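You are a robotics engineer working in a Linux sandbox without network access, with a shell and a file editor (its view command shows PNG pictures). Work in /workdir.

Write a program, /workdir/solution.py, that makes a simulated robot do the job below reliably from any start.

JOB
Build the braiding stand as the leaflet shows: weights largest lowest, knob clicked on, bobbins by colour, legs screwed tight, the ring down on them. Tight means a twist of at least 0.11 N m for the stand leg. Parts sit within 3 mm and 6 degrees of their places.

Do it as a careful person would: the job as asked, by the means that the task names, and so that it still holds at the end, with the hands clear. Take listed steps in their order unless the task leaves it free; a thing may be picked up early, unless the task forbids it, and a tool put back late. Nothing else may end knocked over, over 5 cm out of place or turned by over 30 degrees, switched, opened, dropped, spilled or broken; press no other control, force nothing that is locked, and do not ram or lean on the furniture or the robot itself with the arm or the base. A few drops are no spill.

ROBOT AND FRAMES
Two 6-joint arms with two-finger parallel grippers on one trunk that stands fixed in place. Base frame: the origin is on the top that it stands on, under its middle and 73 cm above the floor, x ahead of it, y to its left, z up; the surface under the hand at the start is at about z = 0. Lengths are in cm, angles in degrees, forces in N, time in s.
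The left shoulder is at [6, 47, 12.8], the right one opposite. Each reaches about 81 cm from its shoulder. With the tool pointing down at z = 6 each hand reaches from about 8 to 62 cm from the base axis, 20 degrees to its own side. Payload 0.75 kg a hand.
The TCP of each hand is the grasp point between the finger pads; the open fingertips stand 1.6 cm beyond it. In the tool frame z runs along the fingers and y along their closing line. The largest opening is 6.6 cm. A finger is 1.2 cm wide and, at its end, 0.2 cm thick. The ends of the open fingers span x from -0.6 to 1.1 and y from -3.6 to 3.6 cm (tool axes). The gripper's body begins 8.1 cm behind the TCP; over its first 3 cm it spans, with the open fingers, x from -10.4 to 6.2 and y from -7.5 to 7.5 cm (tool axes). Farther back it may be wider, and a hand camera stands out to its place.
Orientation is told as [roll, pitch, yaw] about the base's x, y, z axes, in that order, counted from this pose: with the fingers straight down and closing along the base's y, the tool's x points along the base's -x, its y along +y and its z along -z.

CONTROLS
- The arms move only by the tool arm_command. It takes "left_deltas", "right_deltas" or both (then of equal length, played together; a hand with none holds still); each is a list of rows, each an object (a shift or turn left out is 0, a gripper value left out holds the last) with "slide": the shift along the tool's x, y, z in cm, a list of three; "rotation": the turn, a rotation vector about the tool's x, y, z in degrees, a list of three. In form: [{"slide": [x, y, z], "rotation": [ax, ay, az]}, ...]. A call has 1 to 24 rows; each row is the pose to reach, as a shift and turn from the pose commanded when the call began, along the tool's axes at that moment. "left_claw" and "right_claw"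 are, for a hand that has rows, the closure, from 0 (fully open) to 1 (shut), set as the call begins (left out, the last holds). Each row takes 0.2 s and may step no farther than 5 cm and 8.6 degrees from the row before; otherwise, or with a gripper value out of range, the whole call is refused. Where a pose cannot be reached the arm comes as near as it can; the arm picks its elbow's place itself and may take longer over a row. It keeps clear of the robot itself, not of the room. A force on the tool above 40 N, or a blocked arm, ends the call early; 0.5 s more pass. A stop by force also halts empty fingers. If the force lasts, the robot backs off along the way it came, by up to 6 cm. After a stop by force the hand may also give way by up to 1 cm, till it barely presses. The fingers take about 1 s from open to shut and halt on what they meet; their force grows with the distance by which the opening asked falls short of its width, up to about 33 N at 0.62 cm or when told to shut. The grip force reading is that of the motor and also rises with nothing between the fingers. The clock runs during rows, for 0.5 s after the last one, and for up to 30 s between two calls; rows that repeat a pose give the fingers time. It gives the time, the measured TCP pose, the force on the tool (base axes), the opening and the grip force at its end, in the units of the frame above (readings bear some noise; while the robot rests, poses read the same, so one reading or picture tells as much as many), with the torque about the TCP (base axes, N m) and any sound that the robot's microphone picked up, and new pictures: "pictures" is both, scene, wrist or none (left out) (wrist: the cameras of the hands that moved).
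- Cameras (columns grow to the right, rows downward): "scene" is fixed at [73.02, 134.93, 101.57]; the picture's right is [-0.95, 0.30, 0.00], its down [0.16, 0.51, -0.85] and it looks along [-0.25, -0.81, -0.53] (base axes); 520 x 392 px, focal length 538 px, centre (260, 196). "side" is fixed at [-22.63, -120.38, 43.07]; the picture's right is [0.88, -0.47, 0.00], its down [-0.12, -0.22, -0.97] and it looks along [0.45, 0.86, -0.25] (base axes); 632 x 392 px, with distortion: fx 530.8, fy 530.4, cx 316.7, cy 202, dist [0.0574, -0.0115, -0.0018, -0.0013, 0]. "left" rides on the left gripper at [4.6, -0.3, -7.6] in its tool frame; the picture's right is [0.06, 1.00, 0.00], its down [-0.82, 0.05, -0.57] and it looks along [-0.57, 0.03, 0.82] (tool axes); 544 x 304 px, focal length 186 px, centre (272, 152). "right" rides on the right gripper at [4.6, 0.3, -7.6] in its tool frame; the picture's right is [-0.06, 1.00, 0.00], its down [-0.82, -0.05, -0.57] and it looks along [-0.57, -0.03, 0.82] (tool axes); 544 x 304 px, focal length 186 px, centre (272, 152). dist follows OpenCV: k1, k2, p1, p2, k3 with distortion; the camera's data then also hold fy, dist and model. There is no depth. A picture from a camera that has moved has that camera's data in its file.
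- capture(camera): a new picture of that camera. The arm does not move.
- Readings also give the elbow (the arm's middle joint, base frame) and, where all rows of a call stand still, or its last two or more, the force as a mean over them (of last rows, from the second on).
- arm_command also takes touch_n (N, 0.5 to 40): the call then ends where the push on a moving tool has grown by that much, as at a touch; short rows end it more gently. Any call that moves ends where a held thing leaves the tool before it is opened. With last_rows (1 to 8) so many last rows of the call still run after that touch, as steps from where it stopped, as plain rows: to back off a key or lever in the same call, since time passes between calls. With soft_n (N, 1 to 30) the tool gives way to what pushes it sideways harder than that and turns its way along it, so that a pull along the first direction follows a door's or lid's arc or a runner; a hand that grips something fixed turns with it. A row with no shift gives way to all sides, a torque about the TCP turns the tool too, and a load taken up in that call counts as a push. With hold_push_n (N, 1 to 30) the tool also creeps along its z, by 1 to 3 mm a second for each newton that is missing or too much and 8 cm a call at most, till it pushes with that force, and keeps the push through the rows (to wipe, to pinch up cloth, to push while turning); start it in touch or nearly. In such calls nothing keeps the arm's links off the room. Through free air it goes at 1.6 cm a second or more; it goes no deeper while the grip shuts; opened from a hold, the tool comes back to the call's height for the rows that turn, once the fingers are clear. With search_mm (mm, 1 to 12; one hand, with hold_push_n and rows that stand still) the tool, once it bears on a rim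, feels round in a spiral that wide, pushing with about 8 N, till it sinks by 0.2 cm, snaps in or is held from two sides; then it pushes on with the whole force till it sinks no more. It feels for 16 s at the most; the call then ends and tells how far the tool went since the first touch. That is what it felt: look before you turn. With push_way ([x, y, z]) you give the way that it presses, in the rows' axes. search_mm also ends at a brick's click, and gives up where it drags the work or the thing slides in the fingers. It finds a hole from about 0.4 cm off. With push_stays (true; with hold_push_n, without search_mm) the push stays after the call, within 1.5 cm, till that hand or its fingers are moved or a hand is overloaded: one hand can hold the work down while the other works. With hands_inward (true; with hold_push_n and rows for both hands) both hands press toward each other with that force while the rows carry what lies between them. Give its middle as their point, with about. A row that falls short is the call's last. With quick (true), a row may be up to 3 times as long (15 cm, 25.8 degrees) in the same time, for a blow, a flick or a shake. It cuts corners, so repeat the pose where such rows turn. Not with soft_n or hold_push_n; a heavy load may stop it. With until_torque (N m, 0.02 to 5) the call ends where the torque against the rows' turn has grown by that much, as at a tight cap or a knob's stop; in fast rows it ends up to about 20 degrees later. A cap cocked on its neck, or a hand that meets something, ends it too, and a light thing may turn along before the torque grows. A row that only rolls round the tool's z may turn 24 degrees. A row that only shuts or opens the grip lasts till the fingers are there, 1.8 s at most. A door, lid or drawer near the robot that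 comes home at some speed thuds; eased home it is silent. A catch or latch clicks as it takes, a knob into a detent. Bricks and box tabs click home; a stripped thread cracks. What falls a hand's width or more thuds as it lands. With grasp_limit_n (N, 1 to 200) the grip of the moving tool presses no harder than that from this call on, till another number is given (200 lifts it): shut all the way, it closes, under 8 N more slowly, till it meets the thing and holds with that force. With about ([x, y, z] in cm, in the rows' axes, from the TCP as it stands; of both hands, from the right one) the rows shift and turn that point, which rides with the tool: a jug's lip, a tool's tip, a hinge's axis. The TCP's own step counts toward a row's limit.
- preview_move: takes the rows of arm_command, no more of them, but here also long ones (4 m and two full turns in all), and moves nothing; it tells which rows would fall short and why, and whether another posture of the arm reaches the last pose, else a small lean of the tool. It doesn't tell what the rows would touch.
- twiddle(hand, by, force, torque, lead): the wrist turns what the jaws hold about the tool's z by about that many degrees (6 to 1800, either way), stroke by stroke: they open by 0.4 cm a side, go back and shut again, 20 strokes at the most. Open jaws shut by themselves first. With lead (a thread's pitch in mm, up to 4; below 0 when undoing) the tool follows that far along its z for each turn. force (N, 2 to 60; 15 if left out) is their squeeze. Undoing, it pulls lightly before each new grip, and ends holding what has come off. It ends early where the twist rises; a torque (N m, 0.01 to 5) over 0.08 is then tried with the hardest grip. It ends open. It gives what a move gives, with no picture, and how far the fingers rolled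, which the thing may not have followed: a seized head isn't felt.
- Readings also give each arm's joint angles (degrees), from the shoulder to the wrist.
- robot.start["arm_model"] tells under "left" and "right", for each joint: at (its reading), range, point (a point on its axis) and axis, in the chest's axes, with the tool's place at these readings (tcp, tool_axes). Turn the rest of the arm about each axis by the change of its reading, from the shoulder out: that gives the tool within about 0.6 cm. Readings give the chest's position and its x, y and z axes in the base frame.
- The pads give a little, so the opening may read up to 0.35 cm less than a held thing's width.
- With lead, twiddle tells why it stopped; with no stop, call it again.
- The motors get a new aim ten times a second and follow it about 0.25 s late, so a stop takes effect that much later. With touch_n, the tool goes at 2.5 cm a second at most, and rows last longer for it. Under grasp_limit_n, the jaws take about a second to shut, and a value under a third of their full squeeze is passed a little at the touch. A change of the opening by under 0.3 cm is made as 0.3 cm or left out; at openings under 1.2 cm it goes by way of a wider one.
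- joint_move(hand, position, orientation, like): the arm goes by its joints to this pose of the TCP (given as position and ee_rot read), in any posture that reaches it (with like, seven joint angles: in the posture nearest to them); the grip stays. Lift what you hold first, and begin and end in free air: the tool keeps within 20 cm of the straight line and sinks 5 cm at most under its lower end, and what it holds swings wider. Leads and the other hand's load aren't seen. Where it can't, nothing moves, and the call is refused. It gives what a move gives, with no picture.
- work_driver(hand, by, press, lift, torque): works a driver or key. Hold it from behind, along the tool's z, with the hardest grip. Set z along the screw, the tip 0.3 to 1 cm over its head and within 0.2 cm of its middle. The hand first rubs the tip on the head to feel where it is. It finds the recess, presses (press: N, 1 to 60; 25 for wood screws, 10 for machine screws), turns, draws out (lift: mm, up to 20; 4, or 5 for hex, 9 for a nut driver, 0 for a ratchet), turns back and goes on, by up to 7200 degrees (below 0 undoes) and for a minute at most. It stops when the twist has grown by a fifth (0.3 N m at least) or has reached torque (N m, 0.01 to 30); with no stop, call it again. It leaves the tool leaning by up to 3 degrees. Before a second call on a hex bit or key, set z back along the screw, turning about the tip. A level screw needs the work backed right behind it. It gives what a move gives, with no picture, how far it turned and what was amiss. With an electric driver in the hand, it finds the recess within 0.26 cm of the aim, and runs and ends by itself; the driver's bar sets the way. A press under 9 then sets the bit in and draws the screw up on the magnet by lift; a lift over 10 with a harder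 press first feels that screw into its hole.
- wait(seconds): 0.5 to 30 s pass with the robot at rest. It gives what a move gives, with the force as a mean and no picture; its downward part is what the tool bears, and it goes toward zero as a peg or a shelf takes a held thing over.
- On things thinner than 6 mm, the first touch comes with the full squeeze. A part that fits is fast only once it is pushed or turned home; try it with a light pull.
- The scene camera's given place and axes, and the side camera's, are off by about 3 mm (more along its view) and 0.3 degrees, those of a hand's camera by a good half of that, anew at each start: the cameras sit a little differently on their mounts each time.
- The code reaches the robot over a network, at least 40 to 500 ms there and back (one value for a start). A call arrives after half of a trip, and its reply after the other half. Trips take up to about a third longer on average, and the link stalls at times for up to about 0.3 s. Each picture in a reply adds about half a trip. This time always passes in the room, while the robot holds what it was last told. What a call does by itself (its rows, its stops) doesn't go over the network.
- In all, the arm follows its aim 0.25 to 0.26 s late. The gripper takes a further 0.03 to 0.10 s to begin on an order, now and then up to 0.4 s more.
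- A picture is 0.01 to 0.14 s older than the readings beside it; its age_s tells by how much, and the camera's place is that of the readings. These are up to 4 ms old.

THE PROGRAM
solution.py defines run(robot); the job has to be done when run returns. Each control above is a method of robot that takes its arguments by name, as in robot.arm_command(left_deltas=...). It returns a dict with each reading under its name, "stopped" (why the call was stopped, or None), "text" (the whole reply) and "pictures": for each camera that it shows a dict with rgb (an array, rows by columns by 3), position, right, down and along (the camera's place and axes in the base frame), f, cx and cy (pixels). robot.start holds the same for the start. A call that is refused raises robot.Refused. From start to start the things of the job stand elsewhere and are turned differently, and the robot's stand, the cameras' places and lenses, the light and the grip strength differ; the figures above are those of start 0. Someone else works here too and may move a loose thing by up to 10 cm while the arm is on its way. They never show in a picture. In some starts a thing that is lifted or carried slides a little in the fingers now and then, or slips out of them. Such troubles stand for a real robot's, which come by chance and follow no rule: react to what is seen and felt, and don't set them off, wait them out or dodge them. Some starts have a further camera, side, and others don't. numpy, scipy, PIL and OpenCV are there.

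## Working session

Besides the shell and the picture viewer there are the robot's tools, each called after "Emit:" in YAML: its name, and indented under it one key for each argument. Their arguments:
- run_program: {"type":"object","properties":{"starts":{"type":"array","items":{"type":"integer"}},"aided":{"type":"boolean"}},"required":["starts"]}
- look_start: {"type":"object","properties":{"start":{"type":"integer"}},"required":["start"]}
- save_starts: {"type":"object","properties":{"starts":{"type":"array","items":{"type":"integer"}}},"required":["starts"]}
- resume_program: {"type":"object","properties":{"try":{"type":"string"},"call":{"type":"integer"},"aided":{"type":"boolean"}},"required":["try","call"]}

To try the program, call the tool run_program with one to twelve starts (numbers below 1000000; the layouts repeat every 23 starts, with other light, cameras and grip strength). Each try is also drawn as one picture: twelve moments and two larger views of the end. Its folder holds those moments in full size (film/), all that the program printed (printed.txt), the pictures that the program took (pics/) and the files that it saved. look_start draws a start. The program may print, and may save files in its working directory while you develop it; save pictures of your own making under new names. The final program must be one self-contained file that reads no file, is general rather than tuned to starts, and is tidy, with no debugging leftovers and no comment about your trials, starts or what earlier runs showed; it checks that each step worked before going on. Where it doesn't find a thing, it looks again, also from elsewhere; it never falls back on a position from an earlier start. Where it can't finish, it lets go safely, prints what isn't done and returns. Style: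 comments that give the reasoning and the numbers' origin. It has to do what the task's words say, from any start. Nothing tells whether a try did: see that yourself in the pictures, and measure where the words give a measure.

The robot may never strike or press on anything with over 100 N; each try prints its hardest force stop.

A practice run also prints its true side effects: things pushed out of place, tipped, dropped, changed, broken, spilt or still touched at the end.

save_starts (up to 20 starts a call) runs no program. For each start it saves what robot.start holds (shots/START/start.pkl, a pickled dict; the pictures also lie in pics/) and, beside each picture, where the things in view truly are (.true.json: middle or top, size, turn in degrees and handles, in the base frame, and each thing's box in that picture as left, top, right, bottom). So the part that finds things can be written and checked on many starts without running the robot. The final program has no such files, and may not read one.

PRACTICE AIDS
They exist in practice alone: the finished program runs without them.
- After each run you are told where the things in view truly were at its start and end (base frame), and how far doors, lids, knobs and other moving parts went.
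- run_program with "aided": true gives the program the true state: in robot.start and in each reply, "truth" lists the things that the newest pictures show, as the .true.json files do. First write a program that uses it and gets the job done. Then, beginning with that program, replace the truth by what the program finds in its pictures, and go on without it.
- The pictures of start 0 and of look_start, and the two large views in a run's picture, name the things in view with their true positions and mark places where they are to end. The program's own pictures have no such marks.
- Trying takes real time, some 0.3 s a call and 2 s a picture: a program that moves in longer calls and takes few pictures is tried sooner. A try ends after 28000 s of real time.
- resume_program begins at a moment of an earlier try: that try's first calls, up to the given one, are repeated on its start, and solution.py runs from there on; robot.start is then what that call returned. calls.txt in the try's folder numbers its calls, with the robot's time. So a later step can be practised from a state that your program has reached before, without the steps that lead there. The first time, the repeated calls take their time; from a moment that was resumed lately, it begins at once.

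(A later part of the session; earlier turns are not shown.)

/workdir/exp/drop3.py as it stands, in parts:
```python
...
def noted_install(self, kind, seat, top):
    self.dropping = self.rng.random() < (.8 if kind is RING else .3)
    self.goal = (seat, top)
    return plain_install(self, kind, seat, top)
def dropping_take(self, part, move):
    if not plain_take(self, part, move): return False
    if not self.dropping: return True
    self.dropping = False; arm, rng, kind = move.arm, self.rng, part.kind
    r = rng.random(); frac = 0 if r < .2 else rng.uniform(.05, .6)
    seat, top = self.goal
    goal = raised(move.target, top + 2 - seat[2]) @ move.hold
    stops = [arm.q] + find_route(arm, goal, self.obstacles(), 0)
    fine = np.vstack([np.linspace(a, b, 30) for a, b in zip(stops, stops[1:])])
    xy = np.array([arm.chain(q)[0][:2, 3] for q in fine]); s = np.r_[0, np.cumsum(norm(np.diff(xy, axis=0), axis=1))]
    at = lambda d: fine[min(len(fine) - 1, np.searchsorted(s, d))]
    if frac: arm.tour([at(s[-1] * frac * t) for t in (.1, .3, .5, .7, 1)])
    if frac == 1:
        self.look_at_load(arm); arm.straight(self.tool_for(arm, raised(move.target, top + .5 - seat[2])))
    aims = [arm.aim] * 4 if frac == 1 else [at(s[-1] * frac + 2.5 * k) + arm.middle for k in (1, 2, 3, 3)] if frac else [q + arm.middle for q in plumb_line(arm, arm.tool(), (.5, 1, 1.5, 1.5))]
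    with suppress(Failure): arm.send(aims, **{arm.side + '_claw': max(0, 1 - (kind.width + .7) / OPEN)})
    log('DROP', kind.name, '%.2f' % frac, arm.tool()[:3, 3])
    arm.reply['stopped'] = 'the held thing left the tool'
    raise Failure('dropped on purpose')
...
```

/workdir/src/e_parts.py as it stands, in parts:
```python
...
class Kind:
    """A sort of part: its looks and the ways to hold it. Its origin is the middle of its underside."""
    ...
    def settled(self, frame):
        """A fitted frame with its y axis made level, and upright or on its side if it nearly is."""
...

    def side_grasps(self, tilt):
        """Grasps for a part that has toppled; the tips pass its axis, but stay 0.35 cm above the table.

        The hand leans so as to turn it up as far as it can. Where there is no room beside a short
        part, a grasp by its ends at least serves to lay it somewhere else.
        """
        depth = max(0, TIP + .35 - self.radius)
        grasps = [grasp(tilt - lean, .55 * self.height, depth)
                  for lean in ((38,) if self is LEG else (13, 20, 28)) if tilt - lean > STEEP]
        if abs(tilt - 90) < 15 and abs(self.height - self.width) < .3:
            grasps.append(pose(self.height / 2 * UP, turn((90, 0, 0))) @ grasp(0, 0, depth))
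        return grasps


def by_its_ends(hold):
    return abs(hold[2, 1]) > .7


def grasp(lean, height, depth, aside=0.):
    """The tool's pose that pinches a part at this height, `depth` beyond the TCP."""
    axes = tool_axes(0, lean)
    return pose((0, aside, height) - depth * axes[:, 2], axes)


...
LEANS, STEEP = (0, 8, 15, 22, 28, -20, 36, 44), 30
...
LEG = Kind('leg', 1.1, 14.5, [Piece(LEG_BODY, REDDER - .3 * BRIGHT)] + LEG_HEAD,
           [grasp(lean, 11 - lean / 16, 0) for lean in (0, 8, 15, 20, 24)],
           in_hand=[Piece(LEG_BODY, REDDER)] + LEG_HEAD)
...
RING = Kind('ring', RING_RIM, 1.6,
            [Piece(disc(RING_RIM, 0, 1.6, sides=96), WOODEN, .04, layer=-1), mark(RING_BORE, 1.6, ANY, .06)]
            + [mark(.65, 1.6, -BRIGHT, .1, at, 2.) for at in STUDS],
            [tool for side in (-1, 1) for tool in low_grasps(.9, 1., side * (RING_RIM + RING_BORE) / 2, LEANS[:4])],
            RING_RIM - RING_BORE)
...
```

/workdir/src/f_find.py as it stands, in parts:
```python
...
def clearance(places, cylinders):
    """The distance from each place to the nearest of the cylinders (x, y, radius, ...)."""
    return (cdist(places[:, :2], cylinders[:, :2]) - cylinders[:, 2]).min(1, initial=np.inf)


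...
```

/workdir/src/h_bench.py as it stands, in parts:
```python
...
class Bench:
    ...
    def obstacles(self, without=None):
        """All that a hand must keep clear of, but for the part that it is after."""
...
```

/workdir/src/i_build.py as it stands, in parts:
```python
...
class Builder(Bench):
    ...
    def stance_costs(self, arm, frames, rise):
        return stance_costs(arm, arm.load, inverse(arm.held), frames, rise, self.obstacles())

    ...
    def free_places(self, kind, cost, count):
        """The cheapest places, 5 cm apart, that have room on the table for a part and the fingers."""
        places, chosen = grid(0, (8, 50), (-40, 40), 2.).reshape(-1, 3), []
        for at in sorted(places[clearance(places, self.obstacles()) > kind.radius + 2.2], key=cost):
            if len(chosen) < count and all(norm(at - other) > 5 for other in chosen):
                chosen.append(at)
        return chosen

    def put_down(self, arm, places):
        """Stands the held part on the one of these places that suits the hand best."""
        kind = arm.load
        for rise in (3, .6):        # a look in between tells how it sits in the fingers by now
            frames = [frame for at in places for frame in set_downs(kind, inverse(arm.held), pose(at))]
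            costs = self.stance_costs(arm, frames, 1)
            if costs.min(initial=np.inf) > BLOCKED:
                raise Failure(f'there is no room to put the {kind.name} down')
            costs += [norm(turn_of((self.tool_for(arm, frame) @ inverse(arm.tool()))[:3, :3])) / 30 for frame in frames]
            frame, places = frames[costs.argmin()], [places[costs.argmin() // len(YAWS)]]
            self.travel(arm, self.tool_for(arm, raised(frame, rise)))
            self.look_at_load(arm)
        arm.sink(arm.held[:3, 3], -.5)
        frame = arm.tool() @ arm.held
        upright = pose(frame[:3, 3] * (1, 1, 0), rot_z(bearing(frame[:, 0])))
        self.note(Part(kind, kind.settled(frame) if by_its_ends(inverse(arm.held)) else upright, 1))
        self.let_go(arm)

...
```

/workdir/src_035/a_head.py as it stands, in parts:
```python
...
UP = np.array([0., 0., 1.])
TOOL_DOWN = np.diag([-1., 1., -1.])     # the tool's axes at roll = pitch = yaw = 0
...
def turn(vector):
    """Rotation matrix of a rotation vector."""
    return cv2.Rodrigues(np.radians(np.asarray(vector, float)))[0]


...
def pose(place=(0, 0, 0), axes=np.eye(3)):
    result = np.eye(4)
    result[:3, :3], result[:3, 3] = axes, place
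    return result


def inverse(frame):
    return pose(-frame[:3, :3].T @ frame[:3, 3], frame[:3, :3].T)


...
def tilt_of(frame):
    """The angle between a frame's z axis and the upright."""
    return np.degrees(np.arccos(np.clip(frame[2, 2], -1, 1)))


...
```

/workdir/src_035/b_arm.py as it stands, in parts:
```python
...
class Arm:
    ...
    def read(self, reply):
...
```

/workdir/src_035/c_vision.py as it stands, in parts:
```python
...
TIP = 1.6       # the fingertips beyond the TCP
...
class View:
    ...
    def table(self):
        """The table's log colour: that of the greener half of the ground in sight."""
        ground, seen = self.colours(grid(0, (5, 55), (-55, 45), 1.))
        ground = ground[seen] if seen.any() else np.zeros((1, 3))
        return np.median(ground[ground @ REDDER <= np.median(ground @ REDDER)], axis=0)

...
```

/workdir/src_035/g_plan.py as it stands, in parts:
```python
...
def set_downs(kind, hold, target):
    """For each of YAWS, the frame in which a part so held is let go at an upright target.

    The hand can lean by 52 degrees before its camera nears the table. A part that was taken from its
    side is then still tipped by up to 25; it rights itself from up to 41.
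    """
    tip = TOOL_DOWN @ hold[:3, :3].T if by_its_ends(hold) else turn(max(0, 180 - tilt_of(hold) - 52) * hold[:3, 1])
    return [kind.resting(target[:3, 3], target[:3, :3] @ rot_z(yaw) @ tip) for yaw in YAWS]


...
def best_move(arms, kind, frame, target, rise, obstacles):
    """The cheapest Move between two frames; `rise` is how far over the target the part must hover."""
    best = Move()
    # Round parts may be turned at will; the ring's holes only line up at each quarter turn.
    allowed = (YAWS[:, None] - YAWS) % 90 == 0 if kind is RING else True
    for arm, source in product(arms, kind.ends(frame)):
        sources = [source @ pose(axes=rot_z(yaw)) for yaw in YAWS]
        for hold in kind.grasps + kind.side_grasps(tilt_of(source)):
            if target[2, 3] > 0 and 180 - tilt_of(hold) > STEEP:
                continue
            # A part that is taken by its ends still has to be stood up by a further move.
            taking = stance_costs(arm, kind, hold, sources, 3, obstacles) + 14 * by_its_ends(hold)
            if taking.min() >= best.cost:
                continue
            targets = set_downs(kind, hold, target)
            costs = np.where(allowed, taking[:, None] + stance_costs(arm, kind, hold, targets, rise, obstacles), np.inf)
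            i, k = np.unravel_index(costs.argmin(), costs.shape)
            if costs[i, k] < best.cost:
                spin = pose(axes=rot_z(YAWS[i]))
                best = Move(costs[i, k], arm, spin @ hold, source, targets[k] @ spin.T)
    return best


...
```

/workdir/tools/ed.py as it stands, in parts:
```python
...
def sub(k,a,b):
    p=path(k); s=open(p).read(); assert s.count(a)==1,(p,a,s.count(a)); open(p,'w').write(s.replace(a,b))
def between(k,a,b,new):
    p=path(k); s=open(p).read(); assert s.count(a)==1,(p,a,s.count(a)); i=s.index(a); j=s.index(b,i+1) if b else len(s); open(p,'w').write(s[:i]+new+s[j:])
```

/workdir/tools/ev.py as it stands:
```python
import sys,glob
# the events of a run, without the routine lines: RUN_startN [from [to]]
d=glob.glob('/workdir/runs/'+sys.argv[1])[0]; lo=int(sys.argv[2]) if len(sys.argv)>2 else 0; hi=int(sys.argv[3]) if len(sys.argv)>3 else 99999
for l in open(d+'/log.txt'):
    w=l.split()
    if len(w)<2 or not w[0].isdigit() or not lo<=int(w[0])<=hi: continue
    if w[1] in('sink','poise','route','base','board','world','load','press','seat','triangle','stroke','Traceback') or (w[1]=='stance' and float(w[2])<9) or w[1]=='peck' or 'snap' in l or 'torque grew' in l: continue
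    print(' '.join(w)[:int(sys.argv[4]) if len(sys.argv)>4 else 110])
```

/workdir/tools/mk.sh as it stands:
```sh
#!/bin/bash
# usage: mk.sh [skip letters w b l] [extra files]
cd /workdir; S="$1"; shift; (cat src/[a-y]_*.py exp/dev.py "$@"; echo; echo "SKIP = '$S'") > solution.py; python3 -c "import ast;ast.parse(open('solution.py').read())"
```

```bash
cd /workdir && for s in 6 8 11; do n=$(grep 'DROP ring' runs/037_start$s/log.txt | awk '{print $1}'); python3 tools/ev.py 037_start$s $n | grep -v INSTALL | head -8; done; echo; python3 tools/ev.py 037_start9 170 | grep -v 'TIGHTEN\|twist\|lean\|grip' | cut -c1-90 | head -40; cp $(ls runs/037_start9/film/*.png | tail -1) view/a.png
```

```text
466 DROP ring 0.26 [40.33 10.13 21.1 ]
466 FAILURE dropped on purpose
491 move 0.6 relay 0.6 [45.15 16.84 0.13] 8
491 left lean 0 [-39.35 23.92 95.46 -5.57 57.13 51.39] [-60.71 30.59 56.19 1.7 94.13 89.36]
495 close ring 0.78 288 [45.13 16.86 0.12] 8
501 grip 5.65 [-0.05 0. -0.07 -0. -0.76 0.31]
537 push -0.10
539 DONE
419 ** stopped: None heard: thud
419 DROP ring 0.44 [39.43 10.15 20.57]
419 FAILURE dropped on purpose
444 move 0.5 relay 0.5 [42.79 9.75 0.27] 10
444 left lean 8 [-39.16 32.25 80.56 -3.28 67.48 -38.1 ] [-67.33 22.33 70.12 5.77 82.95 -47.3 ]
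448 close ring 0.62 231 [42.77 9.93 -0.01] 10
454 grip 5.49 [ 0.02 0. 0.07 -0. -0.15 0.12]
463 missed [ 0.03 -0.06 1.71]
433 ** stopped: None heard: thud
433 DROP ring 0.41 [34.5 5.85 22.11]
433 FAILURE dropped on purpose
458 move 1.2 relay 1.2 [44.69 11.38 0.13] 12
458 left lean 8 [-37.78 29.39 86.5 -5.39 59.3 -54.79] [-60.89 24.16 67.73 6.99 81.73 -57.14]
462 close ring 0.89 325 [44.7 11.42 0.15] 13
468 grip 5.54 [-0.08 0. 0.01 0. -0.02 -0.34]
512 push 0.01

181 stray [13.52 8.44 0.01] 0.96 442 90
181 stray [ 23.43 -17.01 -0.47] 0.81 74 45
181 stray [13.52 8.44 0.01] 0.96 466 90
181 move inf relay 37.0 [13.52 8.44 0.01] 90
181 move 0.1 relay 0.1 [15.5 32. 1.4] 0
183 close leg 0.87 103 [15.17 31.87 1.43] 0
203 missed [-0.02 0.14 1.47]
266 INSTALL leg [-4. 4. 2.2]
290 stray [13.55 8.46 0.05] 0.96 434 90
290 stray [ 24.17 -16.54 -0.88] 0.58 52 45
290 stray [13.55 8.46 0.03] 0.96 456 90
290 move inf relay 40.2 [13.55 8.46 0.05] 90
290 move 0.0 relay 0.0 [16.5 37. 1.4] 0
292 close leg 0.88 107 [16.3 37.18 1.41] 0
312 missed [-0.07 0.02 1.46]
371 INSTALL leg [-4. -4. 2.2]
394 stray [13.62 8.45 0.06] 0.95 437 90
394 stray [13.62 8.44 0.06] 0.95 466 90
394 move inf relay 41.3 [13.62 8.44 0.06] 90
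424 stray [ 27.08 -31.8 1.08] 0.78 43 54
424 move 6.5 relay 6.5 [ 27.08 -31.8 1.08] 54
429 close leg 0.11 28 [ 24.46 -27.93 0.37] 0
549 NOT DONE the leg was not found within reach
549 NOT DONE leg, ring
550 DONE
550 real 829 cpu 420
```

View /workdir/view/a.png

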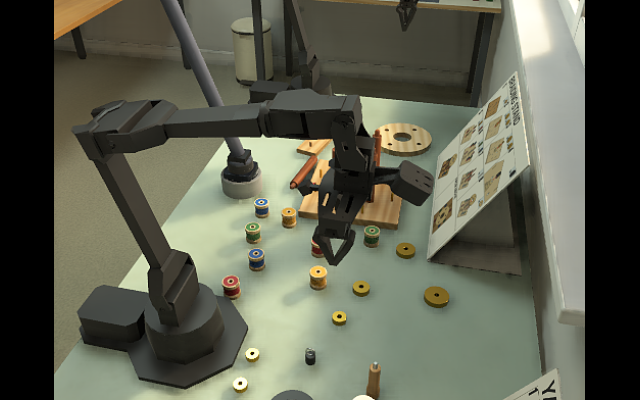

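```bash
cd /workdir && cat > /tmp/e8.py <<'EOF'
exec(open('/workdir/tools/ed.py').read())
between('e', "    def side_grasps(self, tilt):", "def grasp(lean, height", '''    def side_grasps(self, tilt):
        """Grasps for a part that has toppled; the tips pass its axis, but stay 0.35 cm above the table.

        The hand leans so as to turn it up as far as it can. Where there is no room for that, a grasp
        by a short part's ends or square across a leg at least serves to lay it somewhere else.
        """
        depth, middle = max(0, TIP + .35 - self.radius), pose(self.height / 2 * UP)
        grasps = [grasp(tilt - lean, .55 * self.height, depth)
                  for lean in ((38,) if self is LEG else (13, 20, 28)) if tilt - lean > STEEP]
        if abs(tilt - 90) < 15 and abs(self.height - self.width) < .3:
            grasps.append(middle @ pose(axes=turn((90, 0, 0))) @ grasp(0, 0, depth))
        if abs(tilt - 90) < 25 and self is LEG:
            grasps += [middle @ grasp(lean, 0, depth) for lean in (90, -90)]
        return grasps

    def stays_lying(self, hold):
        """Whether a part that is held so can only be laid down again."""
        return abs(hold[2, 1]) > .7 or self is LEG and abs(hold[2, 2]) < .3


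''')
sub('g', """    tip = TOOL_DOWN @ hold[:3, :3].T if by_its_ends(hold) else turn(max(0, 180 - tilt_of(hold) - 52) * hold[:3, 1])
""", """    tip = turn(max(0, 180 - tilt_of(hold) - 52) * hold[:3, 1])
    if kind.stays_lying(hold):
        tip = TOOL_DOWN @ hold[:3, :3].T
""")
sub('g', """            # A part that is taken by its ends still has to be stood up by a further move.
            taking = stance_costs(arm, kind, hold, sources, 3, obstacles) + 14 * by_its_ends(hold)""",
"""            # A part that stays lying still has to be stood up by a further move.
            taking = stance_costs(arm, kind, hold, sources, 3, obstacles) + 14 * kind.stays_lying(hold)""")
sub('i', "kind.settled(frame) if by_its_ends(inverse(arm.held)) else upright", "kind.settled(frame) if kind.stays_lying(inverse(arm.held)) else upright")
sub('i', """        for at in sorted(places[clearance(places, self.obstacles()) > kind.radius + 2.2], key=cost):""",
"""        roomy = clearance(places, self.obstacles()) > max(kind.radius, kind.height / 2) + 2.2
        for at in sorted(places[roomy], key=cost):""")
EOF
python3 /tmp/e8.py; grep -n "def put_down" -A20 src/i_build.py; cat tools/t69.py
```

```text
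140:    def put_down(self, arm, places):
141-        """Stands the held part on the one of these places that suits the hand best."""
142-        kind = arm.load
143-        for rise in (3, .6):        # a look in between tells how it sits in the fingers by now
144-            frames = [frame for at in places for frame in set_downs(kind, inverse(arm.held), pose(at))]
145-            costs = self.stance_costs(arm, frames, 1)
146-            if costs.min(initial=np.inf) > BLOCKED:
147-                raise Failure(f'there is no room to put the {kind.name} down')
148-            costs += [norm(turn_of((self.tool_for(arm, frame) @ inverse(arm.tool()))[:3, :3])) / 30 for frame in frames]
149-            frame, places = frames[costs.argmin()], [places[costs.argmin() // len(YAWS)]]
150-            self.travel(arm, self.tool_for(arm, raised(frame, rise)))
151-            self.look_at_load(arm)
152-        arm.sink(arm.held[:3, 3], -.5)
153-        frame = arm.tool() @ arm.held
154-        upright = pose(frame[:3, 3] * (1, 1, 0), rot_z(bearing(frame[:, 0])))
155-        self.note(Part(kind, kind.settled(frame) if kind.stays_lying(inverse(arm.held)) else upright, 1))
156-        self.let_go(arm)
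157-
158-    def set_aside(self, arm):
159-        """Stands what the hand holds on the table nearby, well within its reach."""
160-        def cost(place):
exec(open('/workdir/tools/t56.py').read().split("\nif __name__")[0])
import multiprocessing as mp
B,L,R=explored('runs/'+sys.argv[1]); B.note_large_parts(L); B.note_small_parts(R+L); B.ceiling=None
B.room,B.strangers=find_clutter(R+L,np.vstack([B.obstacles(),(*B.base[:2,3],BOARD,0)])); B.loose=[p for p in B.loose if p.kind in (LEG,RING)]
obs=B.obstacles(); xs=np.arange(-4,72,2.); ys=np.arange(-58,12,2.)
def cost(a):
    kind,x,y=KINDS[a[0]],a[1],a[2]
    if clearance(np.array([[x,y]]),np.vstack([[(-1,0,4.5,11),(5.8,-47,10,8.8)],B.room-(0,0,4.5,0)*(B.room[:,2:3]>5)-(0,0,2,0)*(B.room[:,2:3]<5),[(*B.base[:2,3],BOARD,0)]]))[0]<kind.radius: return -1
    fr=[pose((x,y,0),rot_z(w)) for w in YAWS]; best=np.inf
    for arm in ([B.right] if y<-10 else B.arms):
        for hold in kind.grasps:
            best=min(best,stance_costs(arm,kind,hold,fr,3,obs).min())
            if best<3: return best
    return best
if __name__=='__main__':
    ims=[]
    with mp.Pool(2) as p:
        for k in ('largest weight','red bobbin'):
            c=np.reshape(p.map(cost,[(k,x,y) for y in ys[::-1] for x in xs],16),(len(ys),len(xs)))
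            o=np.zeros(c.shape+(3,),np.uint8); o[c<0]=(90,90,90); o[(c>=0)&(c<7)]=(200,255,200); o[(c>=7)&(c<22)]=(0,255,255); o[(c>=22)&(c<44)]=(0,140,255); o[c>=44]=(0,0,255)
            o=cv2.resize(o,None,fx=14,fy=14,interpolation=cv2.INTER_NEAREST)
            for x in range(0,71,10): cv2.putText(o,str(x),(int((x+4)*7),12),0,.4,(255,0,0))
            for y in range(-50,11,10): cv2.putText(o,str(y),(0,int((10-y)*7+10)),0,.4,(255,0,0))
            ims.append(cv2.copyMakeBorder(o,0,0,0,4,0))
    cv2.imwrite('view/a.png',np.hstack(ims))
```

```bash
cd /workdir && python3 - <<'EOF'
s=open('exp/drop3.py').read()
s=s.replace("    if not self.dropping: return True\n","    if part.kind is LEG and not part.stands: FORCE[0] = False\n    if not self.dropping: return True\n    FORCE[0] = part.kind is LEG and self.rng.random() < .6\n")
s=s.replace("self.dropping = self.rng.random() < (.8 if kind is RING else .3)","self.dropping = self.rng.random() < (.7 if kind is RING else .3 if kind is LEG else 0)")
s+='''
FORCE = [False]
plain_side = Kind.side_grasps
Kind.side_grasps = lambda self, tilt: [g for g in plain_side(self, tilt) if not (FORCE[0] and self is LEG and abs(tilt - 90) < 25) or self.stays_lying(g)]
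'''
open('exp/drop4.py','w').write(s)
EOF
tools/mk.sh '' exp/drop4.py
```

```text
(no output)
```

Emit:
run_program:
  starts: [12,13,14,16,17,18,19,20]
  aided: true

```text
start 12: the program ran to its end; ended at 2011 s after 1016 calls; force stops 0; side effects: none; picture: runs/038_start12/film.png
truly, at the start (base frame, cm): braiding stand base middle [32.7, -0.4, 4.1], turned -88.0 degrees; largest counterweight middle [7.3, -17.1, 0.6], turned 65.0 degrees; large counterweight middle [23.5, -22.6, 0.6], turned -168.0 degrees; small counterweight middle [43.0, -43.3, 0.6], turned 73.0 degrees; smallest counterweight middle [42.4, -18.1, 0.6], turned 19.0 degrees; braiding bobbin middle [41.2, -25.0, 1.8], turned 116.0 degrees; braiding bobbin middle [22.8, -43.3, 1.8], turned 79.0 degrees; braiding bobbin middle [13.9, -5.6, 1.8], turned 53.0 degrees; braiding bobbin middle [31.4, -24.3, 1.8], turned -43.0 degrees; braiding bobbin middle [31.0, -39.4, 1.8], turned -108.0 degrees; braiding bobbin middle [25.7, -33.3, 1.8], turned -171.0 degrees; braiding bobbin middle [18.9, -37.9, 1.8], turned -1.0 degrees; braiding bobbin middle [33.6, -16.5, 1.8], turned 160.0 degrees; top ring middle [41.1, 28.0, 0.8], turned -75.0 degrees; weight knob middle [57.4, -28.0, 1.1], turned 4.0 degrees; stand leg middle [25.6, 36.7, 8.7], turned -97.0 degrees
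truly, at the end (base frame, cm): braiding stand base middle [32.5, -0.8, 4.1], turned -88.0 degrees; largest counterweight middle [32.5, -0.7, 2.8], turned 71.0 degrees; large counterweight middle [32.5, -0.8, 4.0], turned -120.0 degrees; small counterweight middle [32.5, -0.8, 5.2], turned 136.0 degrees; smallest counterweight middle [32.5, -0.7, 6.4], turned 19.0 degrees; braiding bobbin middle [41.8, -3.6, 4.0], turned 147.0 degrees; braiding bobbin middle [23.2, 2.0, 4.0], turned 174.0 degrees; braiding bobbin middle [41.6, 2.6, 4.0], turned 69.0 degrees; braiding bobbin middle [23.4, -4.1, 4.0], turned -12.0 degrees; braiding bobbin middle [29.6, -10.1, 4.0], turned -96.0 degrees; braiding bobbin middle [35.3, 8.5, 4.0], turned -155.0 degrees; braiding bobbin middle [35.9, -9.9, 4.0], turned 24.0 degrees; braiding bobbin middle [29.2, 8.4, 4.0], turned -169.0 degrees; top ring middle [41.1, 28.1, 0.8], turned -74.0 degrees; weight knob middle [32.5, -0.8, 8.2], turned -52.0 degrees; stand leg middle [36.6, -4.6, 9.5], turned -110.0 degrees
Mishap: dropped on purpose
Not done: dropped on purpose
Not mounted: leg, ring

start 13: the program ran to its end; ended at 2019 s after 1023 calls; force stops 0; side effects: none; picture: runs/038_start13/film.png
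truly, at the start (base frame, cm): braiding stand base middle [35.2, 9.2, 4.1], turned -89.0 degrees; largest counterweight middle [41.7, -28.7, 0.6], turned -106.0 degrees; large counterweight middle [6.6, -23.6, 0.6], turned 114.0 degrees; small counterweight middle [49.2, -24.0, 0.6], turned -118.0 degrees; smallest counterweight middle [44.4, -9.5, 0.6], turned -161.0 degrees; braiding bobbin middle [51.6, -17.0, 1.8], turned 17.0 degrees; braiding bobbin middle [13.7, -29.6, 1.8], turned -26.0 degrees; braiding bobbin middle [11.2, 2.8, 1.8], turned -12.0 degrees; braiding bobbin middle [28.1, -27.6, 1.8], turned 82.0 degrees; braiding bobbin middle [43.2, -39.6, 1.8], turned -170.0 degrees; braiding bobbin middle [34.0, -20.0, 1.8], turned 46.0 degrees; braiding bobbin middle [12.4, -17.3, 1.8], turned -86.0 degrees; braiding bobbin middle [29.8, -10.8, 1.8], turned 29.0 degrees; top ring middle [40.4, 36.0, 0.8], turned -83.0 degrees; weight knob middle [54.5, -29.7, 1.1], turned -100.0 degrees; stand leg middle [10.7, 32.8, 8.7], turned -74.0 degrees
truly, at the end (base frame, cm): braiding stand base middle [35.0, 9.1, 4.1], turned -88.0 degrees; largest counterweight middle [35.0, 9.1, 2.8], turned -104.0 degrees; large counterweight middle [35.0, 9.1, 4.0], turned 40.0 degrees; braiding bobbin middle [44.3, 6.3, 4.0], turned 38.0 degrees; braiding bobbin middle [25.7, 11.9, 4.0], turned -113.0 degrees; braiding bobbin middle [44.0, 12.4, 4.0], turned 68.0 degrees; braiding bobbin middle [25.8, 5.7, 4.0], turned 48.0 degrees; braiding bobbin middle [32.1, -0.2, 4.0], turned -81.0 degrees; braiding bobbin middle [37.8, 18.4, 4.0], turned 83.0 degrees; braiding bobbin middle [38.3, 0.0, 4.0], turned -96.0 degrees; braiding bobbin middle [31.6, 18.2, 4.0],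 turned 55.0 degrees; top ring middle [35.0, 9.0, 16.0], turned -89.0 degrees; stand leg middle [38.8, 13.2, 9.5], turned -35.0 degrees; stand leg middle [30.9, 12.9, 9.5], turned -54.0 degrees; stand leg middle [39.1, 5.2, 9.5], turned -70.0 degrees; stand leg middle [31.1, 5.0, 9.5], turned -62.0 degrees
Mishap: dropped on purpose
Mishap: dropped on purpose

start 14: the program ran to its end; ended at 2042 s after 918 calls; force stops 0; side effects: none; picture: runs/038_start14/film.png
truly, at the start (base frame, cm): braiding stand base middle [32.7, 10.0, 4.1], turned -88.0 degrees; largest counterweight middle [9.4, -17.1, 0.6], turned 8.0 degrees; large counterweight middle [60.2, -24.2, 0.6], turned 103.0 degrees; small counterweight middle [44.0, -10.4, 0.6], turned -32.0 degrees; smallest counterweight middle [25.2, -33.7, 0.6], turned -46.0 degrees; braiding bobbin middle [24.9, -12.1, 1.8], turned 87.0 degrees; braiding bobbin middle [18.5, -27.0, 1.8], turned 77.0 degrees; braiding bobbin middle [9.8, -1.0, 1.8], turned -117.0 degrees; braiding bobbin middle [33.4, -14.9, 1.8], turned -71.0 degrees; braiding bobbin middle [45.1, -29.6, 1.8], turned -118.0 degrees; braiding bobbin middle [19.5, -18.8, 1.8], turned 113.0 degrees; braiding bobbin middle [32.3, -27.6, 1.8], turned -110.0 degrees; braiding bobbin middle [22.1, -6.4, 1.8], turned -125.0 degrees; top ring middle [37.4, 34.6, 0.8], turned -74.0 degrees; weight knob middle [50.5, -17.8, 1.1], turned 118.0 degrees; stand leg middle [22.2, 43.2, 8.7], turned -73.0 degrees
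truly, at the end (base frame, cm): braiding stand base middle [32.8, 10.0, 4.1], turned -88.0 degrees; largest counterweight middle [32.7, 10.0, 2.8], turned 10.0 degrees; large counterweight middle [32.7, 10.0, 4.0], turned 104.0 degrees; small counterweight middle [32.8, 10.1, 5.2], turned -15.0 degrees; smallest counterweight middle [32.7, 10.0, 6.4], turned -59.0 degrees; braiding bobbin middle [42.0, 7.2, 4.0], turned 85.0 degrees; braiding bobbin middle [23.4, 12.9, 4.0], turned 139.0 degrees; braiding bobbin middle [41.8, 13.4, 4.0], turned 24.0 degrees; braiding bobbin middle [23.6, 6.6, 4.0], turned -36.0 degrees; braiding bobbin middle [29.9, 0.7, 4.0], turned -127.0 degrees; braiding bobbin middle [35.6, 19.3, 4.0], turned -166.0 degrees; braiding bobbin middle [36.1, 1.0, 4.0], turned -79.0 degrees; braiding bobbin middle [29.4, 19.2, 4.0], turned -96.0 degrees; top ring middle [32.8, 10.0, 16.0], turned -88.0 degrees; weight knob middle [32.8, 10.0, 8.2], turned 149.0 degrees; stand leg middle [28.6, 13.9, 9.5], turned -107.0 degrees
Mishap: dropped on purpose
Mishap: dropped on purpose

start 16: the program ran to its end; ended at 2076 s after 968 calls; force stops 0; side effects: none; picture: runs/038_start16/film.png
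truly, at the start (base frame, cm): braiding stand base middle [29.0, -1.4, 4.1], turned 85.0 degrees; largest counterweight middle [42.7, -32.3, 0.6], turned -86.0 degrees; large counterweight middle [19.9, -46.9, 0.6], turned 70.0 degrees; small counterweight middle [43.2, -18.8, 0.6], turned -121.0 degrees; smallest counterweight middle [41.4, -46.2, 0.6], turned 90.0 degrees; braiding bobbin middle [31.9, -24.5, 1.8], turned -83.0 degrees; braiding bobbin middle [27.0, -42.4, 1.8], turned 95.0 degrees; braiding bobbin middle [21.1, -20.2, 1.8], turned -88.0 degrees; braiding bobbin middle [32.4, -34.4, 1.8], turned -124.0 degrees; braiding bobbin middle [35.4, -46.7, 1.8], turned -124.0 degrees; braiding bobbin middle [3.8, -17.0, 1.8], turned 101.0 degrees; braiding bobbin middle [19.4, -32.8, 1.8], turned -97.0 degrees; braiding bobbin middle [32.3, -18.2, 1.8], turned -89.0 degrees; top ring middle [41.1, 26.4, 0.8], turned -88.0 degrees; weight knob middle [36.3, -40.5, 1.1], turned -92.0 degrees; stand leg middle [23.0, 37.8, 8.7], turned -99.0 degrees
truly, at the end (base frame, cm): braiding stand base middle [28.6, -2.1, 4.1], turned 86.0 degrees; largest counterweight middle [28.5, -2.0, 2.8], turned -17.0 degrees; large counterweight middle [28.6, -2.0, 4.0], turned 142.0 degrees; small counterweight middle [28.5, -2.0, 5.2], turned -98.0 degrees; smallest counterweight middle [28.5, -2.1, 6.4], turned 146.0 degrees; braiding bobbin middle [19.6, 1.7, 4.0], turned -103.0 degrees; braiding bobbin middle [37.5, -5.8, 4.0], turned 123.0 degrees; braiding bobbin middle [37.9, 0.3, 4.0], turned -104.0 degrees; braiding bobbin middle [19.1, -4.5, 4.0], turned -87.0 degrees; braiding bobbin middle [32.3, 6.8, 4.0], turned -25.0 degrees; braiding bobbin middle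 [24.8, -11.0, 4.0], turned 65.0 degrees; braiding bobbin middle [30.9, -11.5, 4.0], turned -104.0 degrees; braiding bobbin middle [26.2, 7.4, 4.0], turned -41.0 degrees; top ring middle [28.6, -2.1, 16.0], turned 176.0 degrees; weight knob middle [28.6, -2.1, 8.2], turned -125.0 degrees; stand leg middle [32.3, -6.4, 9.5], turned -8.0 degrees
Mishap: dropped on purpose
Mishap: dropped on purpose
Mishap: dropped on purpose

start 17: the program ran to its end; ended at 1677 s after 915 calls; force stops 0; side effects: none; picture: runs/038_start17/film.png
truly, at the start (base frame, cm): braiding stand base middle [26.4, 5.1, 4.1], turned -84.0 degrees; largest counterweight middle [8.9, -26.1, 0.6], turned 110.0 degrees; large counterweight middle [59.7, -25.0, 0.6], turned 150.0 degrees; small counterweight middle [41.1, -23.9, 0.6], turned 81.0 degrees; smallest counterweight middle [8.6, -9.3, 0.6], turned 102.0 degrees; braiding bobbin middle [35.1, -21.0, 1.8], turned -95.0 degrees; braiding bobbin middle [19.5, -36.3, 1.8], turned 148.0 degrees; braiding bobbin middle [17.5, -14.4, 1.8], turned 149.0 degrees; braiding bobbin middle [46.2, -17.7, 1.8], turned 137.0 degrees; braiding bobbin middle [46.8, -43.1, 1.8], turned -30.0 degrees; braiding bobbin middle [28.2, -16.9, 1.8], turned -118.0 degrees; braiding bobbin middle [35.1, -30.3, 1.8], turned -147.0 degrees; braiding bobbin middle [38.7, -11.9, 1.8], turned -78.0 degrees; top ring middle [40.4, 32.0, 0.8], turned -99.0 degrees; weight knob middle [50.2, -31.7, 1.1], turned 179.0 degrees; stand leg middle [25.9, 40.8, 8.7], turned -92.0 degrees
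truly, at the end (base frame, cm): braiding stand base middle [26.5, 5.2, 4.1], turned -81.0 degrees; largest counterweight middle [26.5, 5.2, 2.8], turned 118.0 degrees; large counterweight middle [26.5, 5.2, 4.0], turned -157.0 degrees; small counterweight middle [26.4, 5.2, 5.2], turned 180.0 degrees; smallest counterweight middle [26.5, 5.2, 6.4], turned 110.0 degrees; braiding bobbin middle [36.0, 3.5, 4.0], turned -89.0 degrees; braiding bobbin middle [17.0, 6.8, 4.0], turned 178.0 degrees; braiding bobbin middle [35.1, 9.7, 4.0], turned 172.0 degrees; braiding bobbin middle [17.9, 0.7, 4.0], turned 150.0 degrees; braiding bobbin middle [24.7, -4.4, 4.0], turned -29.0 degrees; braiding bobbin middle [28.2, 14.8, 4.0], turned -106.0 degrees; braiding bobbin middle [30.9, -3.5, 4.0], turned -109.0 degrees; braiding bobbin middle [22.1, 13.8, 4.0], turned -44.0 degrees; top ring middle [26.5, 5.1, 16.0], turned -171.0 degrees; weight knob middle [26.5, 5.2, 8.2], turned -127.0 degrees; stand leg middle [21.9, 8.5, 9.5], turned -160.0 degrees
Mishap: dropped on purpose
Mishap: dropped on purpose

start 18: the program ran to its end; ended at 1693 s after 976 calls; force stops 0; side effects: none; picture: runs/038_start18/film.png
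truly, at the start (base frame, cm): braiding stand base middle [27.8, -1.8, 4.1], turned 89.0 degrees; largest counterweight middle [46.2, -48.2, 0.6], turned -165.0 degrees; large counterweight middle [53.6, -33.1, 0.6], turned 147.0 degrees; small counterweight middle [15.6, -34.1, 0.6], turned 124.0 degrees; smallest counterweight middle [47.4, -24.5, 0.6], turned 44.0 degrees; braiding bobbin middle [42.2, -18.9, 1.8], turned -103.0 degrees; braiding bobbin middle [19.0, -41.2, 1.8], turned -87.0 degrees; braiding bobbin middle [17.5, -19.0, 1.8], turned 112.0 degrees; braiding bobbin middle [37.3, -34.3, 1.8], turned 117.0 degrees; braiding bobbin middle [26.2, -43.3, 1.8], turned -18.0 degrees; braiding bobbin middle [26.7, -20.7, 1.8], turned 11.0 degrees; braiding bobbin middle [29.4, -32.7, 1.8], turned 4.0 degrees; braiding bobbin middle [45.6, -8.1, 1.8], turned 167.0 degrees; top ring middle [36.7, 23.9, 0.8], turned -64.0 degrees; weight knob middle [60.5, -27.0, 1.1], turned 160.0 degrees; stand leg middle [15.9, 33.8, 8.7], turned -80.0 degrees
truly, at the end (base frame, cm): braiding stand base middle [27.3, -2.5, 4.1], turned 90.0 degrees; largest counterweight middle [27.3, -2.5, 2.8], turned -135.0 degrees; large counterweight middle [27.3, -2.5, 4.0], turned -151.0 degrees; small counterweight middle [27.3, -2.5, 5.2], turned 107.0 degrees; smallest counterweight middle [27.3, -2.5, 6.4], turned 119.0 degrees; braiding bobbin middle [36.5, -5.6, 4.0], turned -98.0 degrees; braiding bobbin middle [18.2, 0.5, 4.0], turned 21.0 degrees; braiding bobbin middle [36.5, 0.6, 4.0], turned 95.0 degrees; braiding bobbin middle [18.1, -5.6, 4.0], turned 161.0 degrees; braiding bobbin middle [24.2, -11.7, 4.0], turned -18.0 degrees; braiding bobbin middle [30.4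, 6.6, 4.0], turned -2.0 degrees; braiding bobbin middle [24.3, 6.7, 4.0], turned 53.0 degrees; braiding bobbin middle [30.4, -11.7, 4.0], turned 173.0 degrees; top ring middle [43.7, 9.7, 2.2], turned -156.0 degrees; weight knob middle [27.3, -2.5, 8.2], turned -80.0 degrees; stand leg middle [31.3, -6.5, 9.5], turned -78.0 degrees
Mishap: the base is not where it was
Mishap: dropped on purpose
Mishap: dropped on purpose
Mishap: the base is not where it was
Mishap: the base is not where it was
Mishap: the base is not where it was
Mishap: the base is not where it was
Mishap: the base is not where it was
Mishap: the base is not where it was
Mishap: the base is not where it was
Mishap: the base is not where it was
Mishap: the base is not where it was
Mishap: the base is not where it was
Mishap: the base is not where it was
Mishap: the base is not where it was
Mishap: the base is not where it was
Not done: the base is not where it was
Not mounted: ring

start 19: the program ran to its end; ended at 1702 s after 906 calls; force stops 0; side effects: none; picture: runs/038_start19/film.png
truly, at the start (base frame, cm): braiding stand base middle [36.9, -0.7, 4.1], turned -84.0 degrees; largest counterweight middle [48.3, -43.9, 0.6], turned 176.0 degrees; large counterweight middle [11.7, -2.5, 0.6], turned 30.0 degrees; small counterweight middle [47.9, -23.9, 0.6], turned 167.0 degrees; smallest counterweight middle [40.1, -44.6, 0.6], turned 72.0 degrees; braiding bobbin middle [38.8, -25.6, 1.8], turned -100.0 degrees; braiding bobbin middle [23.2, -37.8, 1.8], turned 55.0 degrees; braiding bobbin middle [14.9, -10.6, 1.8], turned -137.0 degrees; braiding bobbin middle [21.7, -24.3, 1.8], turned 2.0 degrees; braiding bobbin middle [37.1, -35.2, 1.8], turned 114.0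 degrees; braiding bobbin middle [12.3, -26.1, 1.8], turned 174.0 degrees; braiding bobbin middle [30.8, -35.4, 1.8], turned -76.0 degrees; braiding bobbin middle [30.9, -20.0, 1.8], turned -85.0 degrees; top ring middle [40.1, 31.3, 0.8], turned 107.0 degrees; weight knob middle [56.4, -30.9, 1.1], turned 13.0 degrees; stand leg middle [24.4, 33.5, 8.7], turned -109.0 degrees
truly, at the end (base frame, cm): braiding stand base middle [36.4, -1.2, 4.1], turned -86.0 degrees; largest counterweight middle [36.4, -1.2, 2.8], turned -90.0 degrees; large counterweight middle [36.3, -1.2, 4.0], turned -41.0 degrees; smallest counterweight middle [36.4, -1.2, 6.4], turned 122.0 degrees; braiding bobbin middle [45.8, -3.6, 4.0], turned -76.0 degrees; braiding bobbin middle [27.0, 1.2, 4.0], turned 87.0 degrees; braiding bobbin middle [45.3, 2.6, 4.0], turned -122.0 degrees; braiding bobbin middle [27.5, -5.0, 4.0], turned -14.0 degrees; braiding bobbin middle [34.0, -10.6, 4.0], turned 123.0 degrees; braiding bobbin middle [38.8, 8.2, 4.0], turned 162.0 degrees; braiding bobbin middle [40.1, -10.1, 4.0], turned -63.0 degrees; braiding bobbin middle [32.6, 7.8, 4.0], turned -64.0 degrees; top ring middle [36.5, -1.2, 16.0], turned 5.0 degrees; weight knob middle [36.4, -1.2, 8.2], turned 47.0 degrees; stand leg middle [40.7, -4.9, 9.5], turned -101.0 degrees; stand leg middle [32.7, -5.5, 9.5], turned -89.0 degrees
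Mishap: dropped on purpose
Mishap: dropped on purpose

start 20: the program ran to its end; ended at 1572 s after 903 calls; force stops 0; side effects: none; picture: runs/038_start20/film.png
truly, at the start (base frame, cm): braiding stand base middle [33.4, -2.1, 4.1], turned -93.0 degrees; largest counterweight middle [45.3, -25.5, 0.6], turned -155.0 degrees; large counterweight middle [40.6, -43.9, 0.6], turned 169.0 degrees; small counterweight middle [59.7, -38.5, 0.6], turned 4.0 degrees; smallest counterweight middle [26.4, -36.7, 0.6], turned 99.0 degrees; braiding bobbin middle [41.1, -18.2, 1.8], turned -75.0 degrees; braiding bobbin middle [20.3, -45.0, 1.8], turned 109.0 degrees; braiding bobbin middle [17.1, -10.0, 1.8], turned -91.0 degrees; braiding bobbin middle [30.5, -26.4, 1.8], turned 122.0 degrees; braiding bobbin middle [37.0, -37.7, 1.8], turned -19.0 degrees; braiding bobbin middle [13.8, -23.9, 1.8], turned 178.0 degrees; braiding bobbin middle [5.5, -28.1, 1.8], turned -29.0 degrees; braiding bobbin middle [35.1, -18.9, 1.8], turned -14.0 degrees; top ring middle [37.0, 25.7, 0.8], turned -41.0 degrees; weight knob middle [43.4, -38.1, 1.1], turned -87.0 degrees; stand leg middle [11.1, 32.4, 8.7], turned -69.0 degrees
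truly, at the end (base frame, cm): braiding stand base middle [33.1, -2.6, 4.1], turned -94.0 degrees; largest counterweight middle [33.1, -2.6, 2.8], turned -53.0 degrees; large counterweight middle [33.1, -2.6, 4.0], turned -91.0 degrees; small counterweight middle [33.1, -2.6, 5.2], turned -90.0 degrees; smallest counterweight middle [33.1, -2.6, 6.4], turned 127.0 degrees; braiding bobbin middle [42.1, -6.3, 4.0], turned -58.0 degrees; braiding bobbin middle [24.2, 1.2, 4.0], turned 168.0 degrees; braiding bobbin middle [42.5, -0.2, 4.0], turned -116.0 degrees; braiding bobbin middle [23.7, -5.1, 4.0], turned 164.0 degrees; braiding bobbin middle [29.4, -11.6, 4.0], turned -20.0 degrees; braiding bobbin middle [36.9, 6.4, 4.0], turned 159.0 degrees; braiding bobbin middle [35.6, -12.0, 4.0], turned -47.0 degrees; braiding bobbin middle [30.7, 6.8, 4.0], turned -12.0 degrees; top ring middle [38.5, 16.8, 0.8], turned -32.0 degrees; weight knob middle [33.1, -2.6, 8.2], turned -45.0 degrees; stand leg middle [36.9, -6.9, 9.5], turned -43.0 degrees
Mishap: dropped on purpose
Mishap: dropped on purpose
Mishap: the base is not where it was
Mishap: the base is not where it was
Mishap: the base is not where it was
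Mishap: the base is not where it was
Mishap: the base is not where it was
Mishap: the base is not where it was
Mishap: the base is not where it was
Mishap: the base is not where it was
Mishap: the base is not where it was
Mishap: the base is not where it was
Mishap: the base is not where it was
Mishap: the base is not where it was
Mishap: the base is not where it was
Not done: the base is not where it was
Not mounted: ring
```

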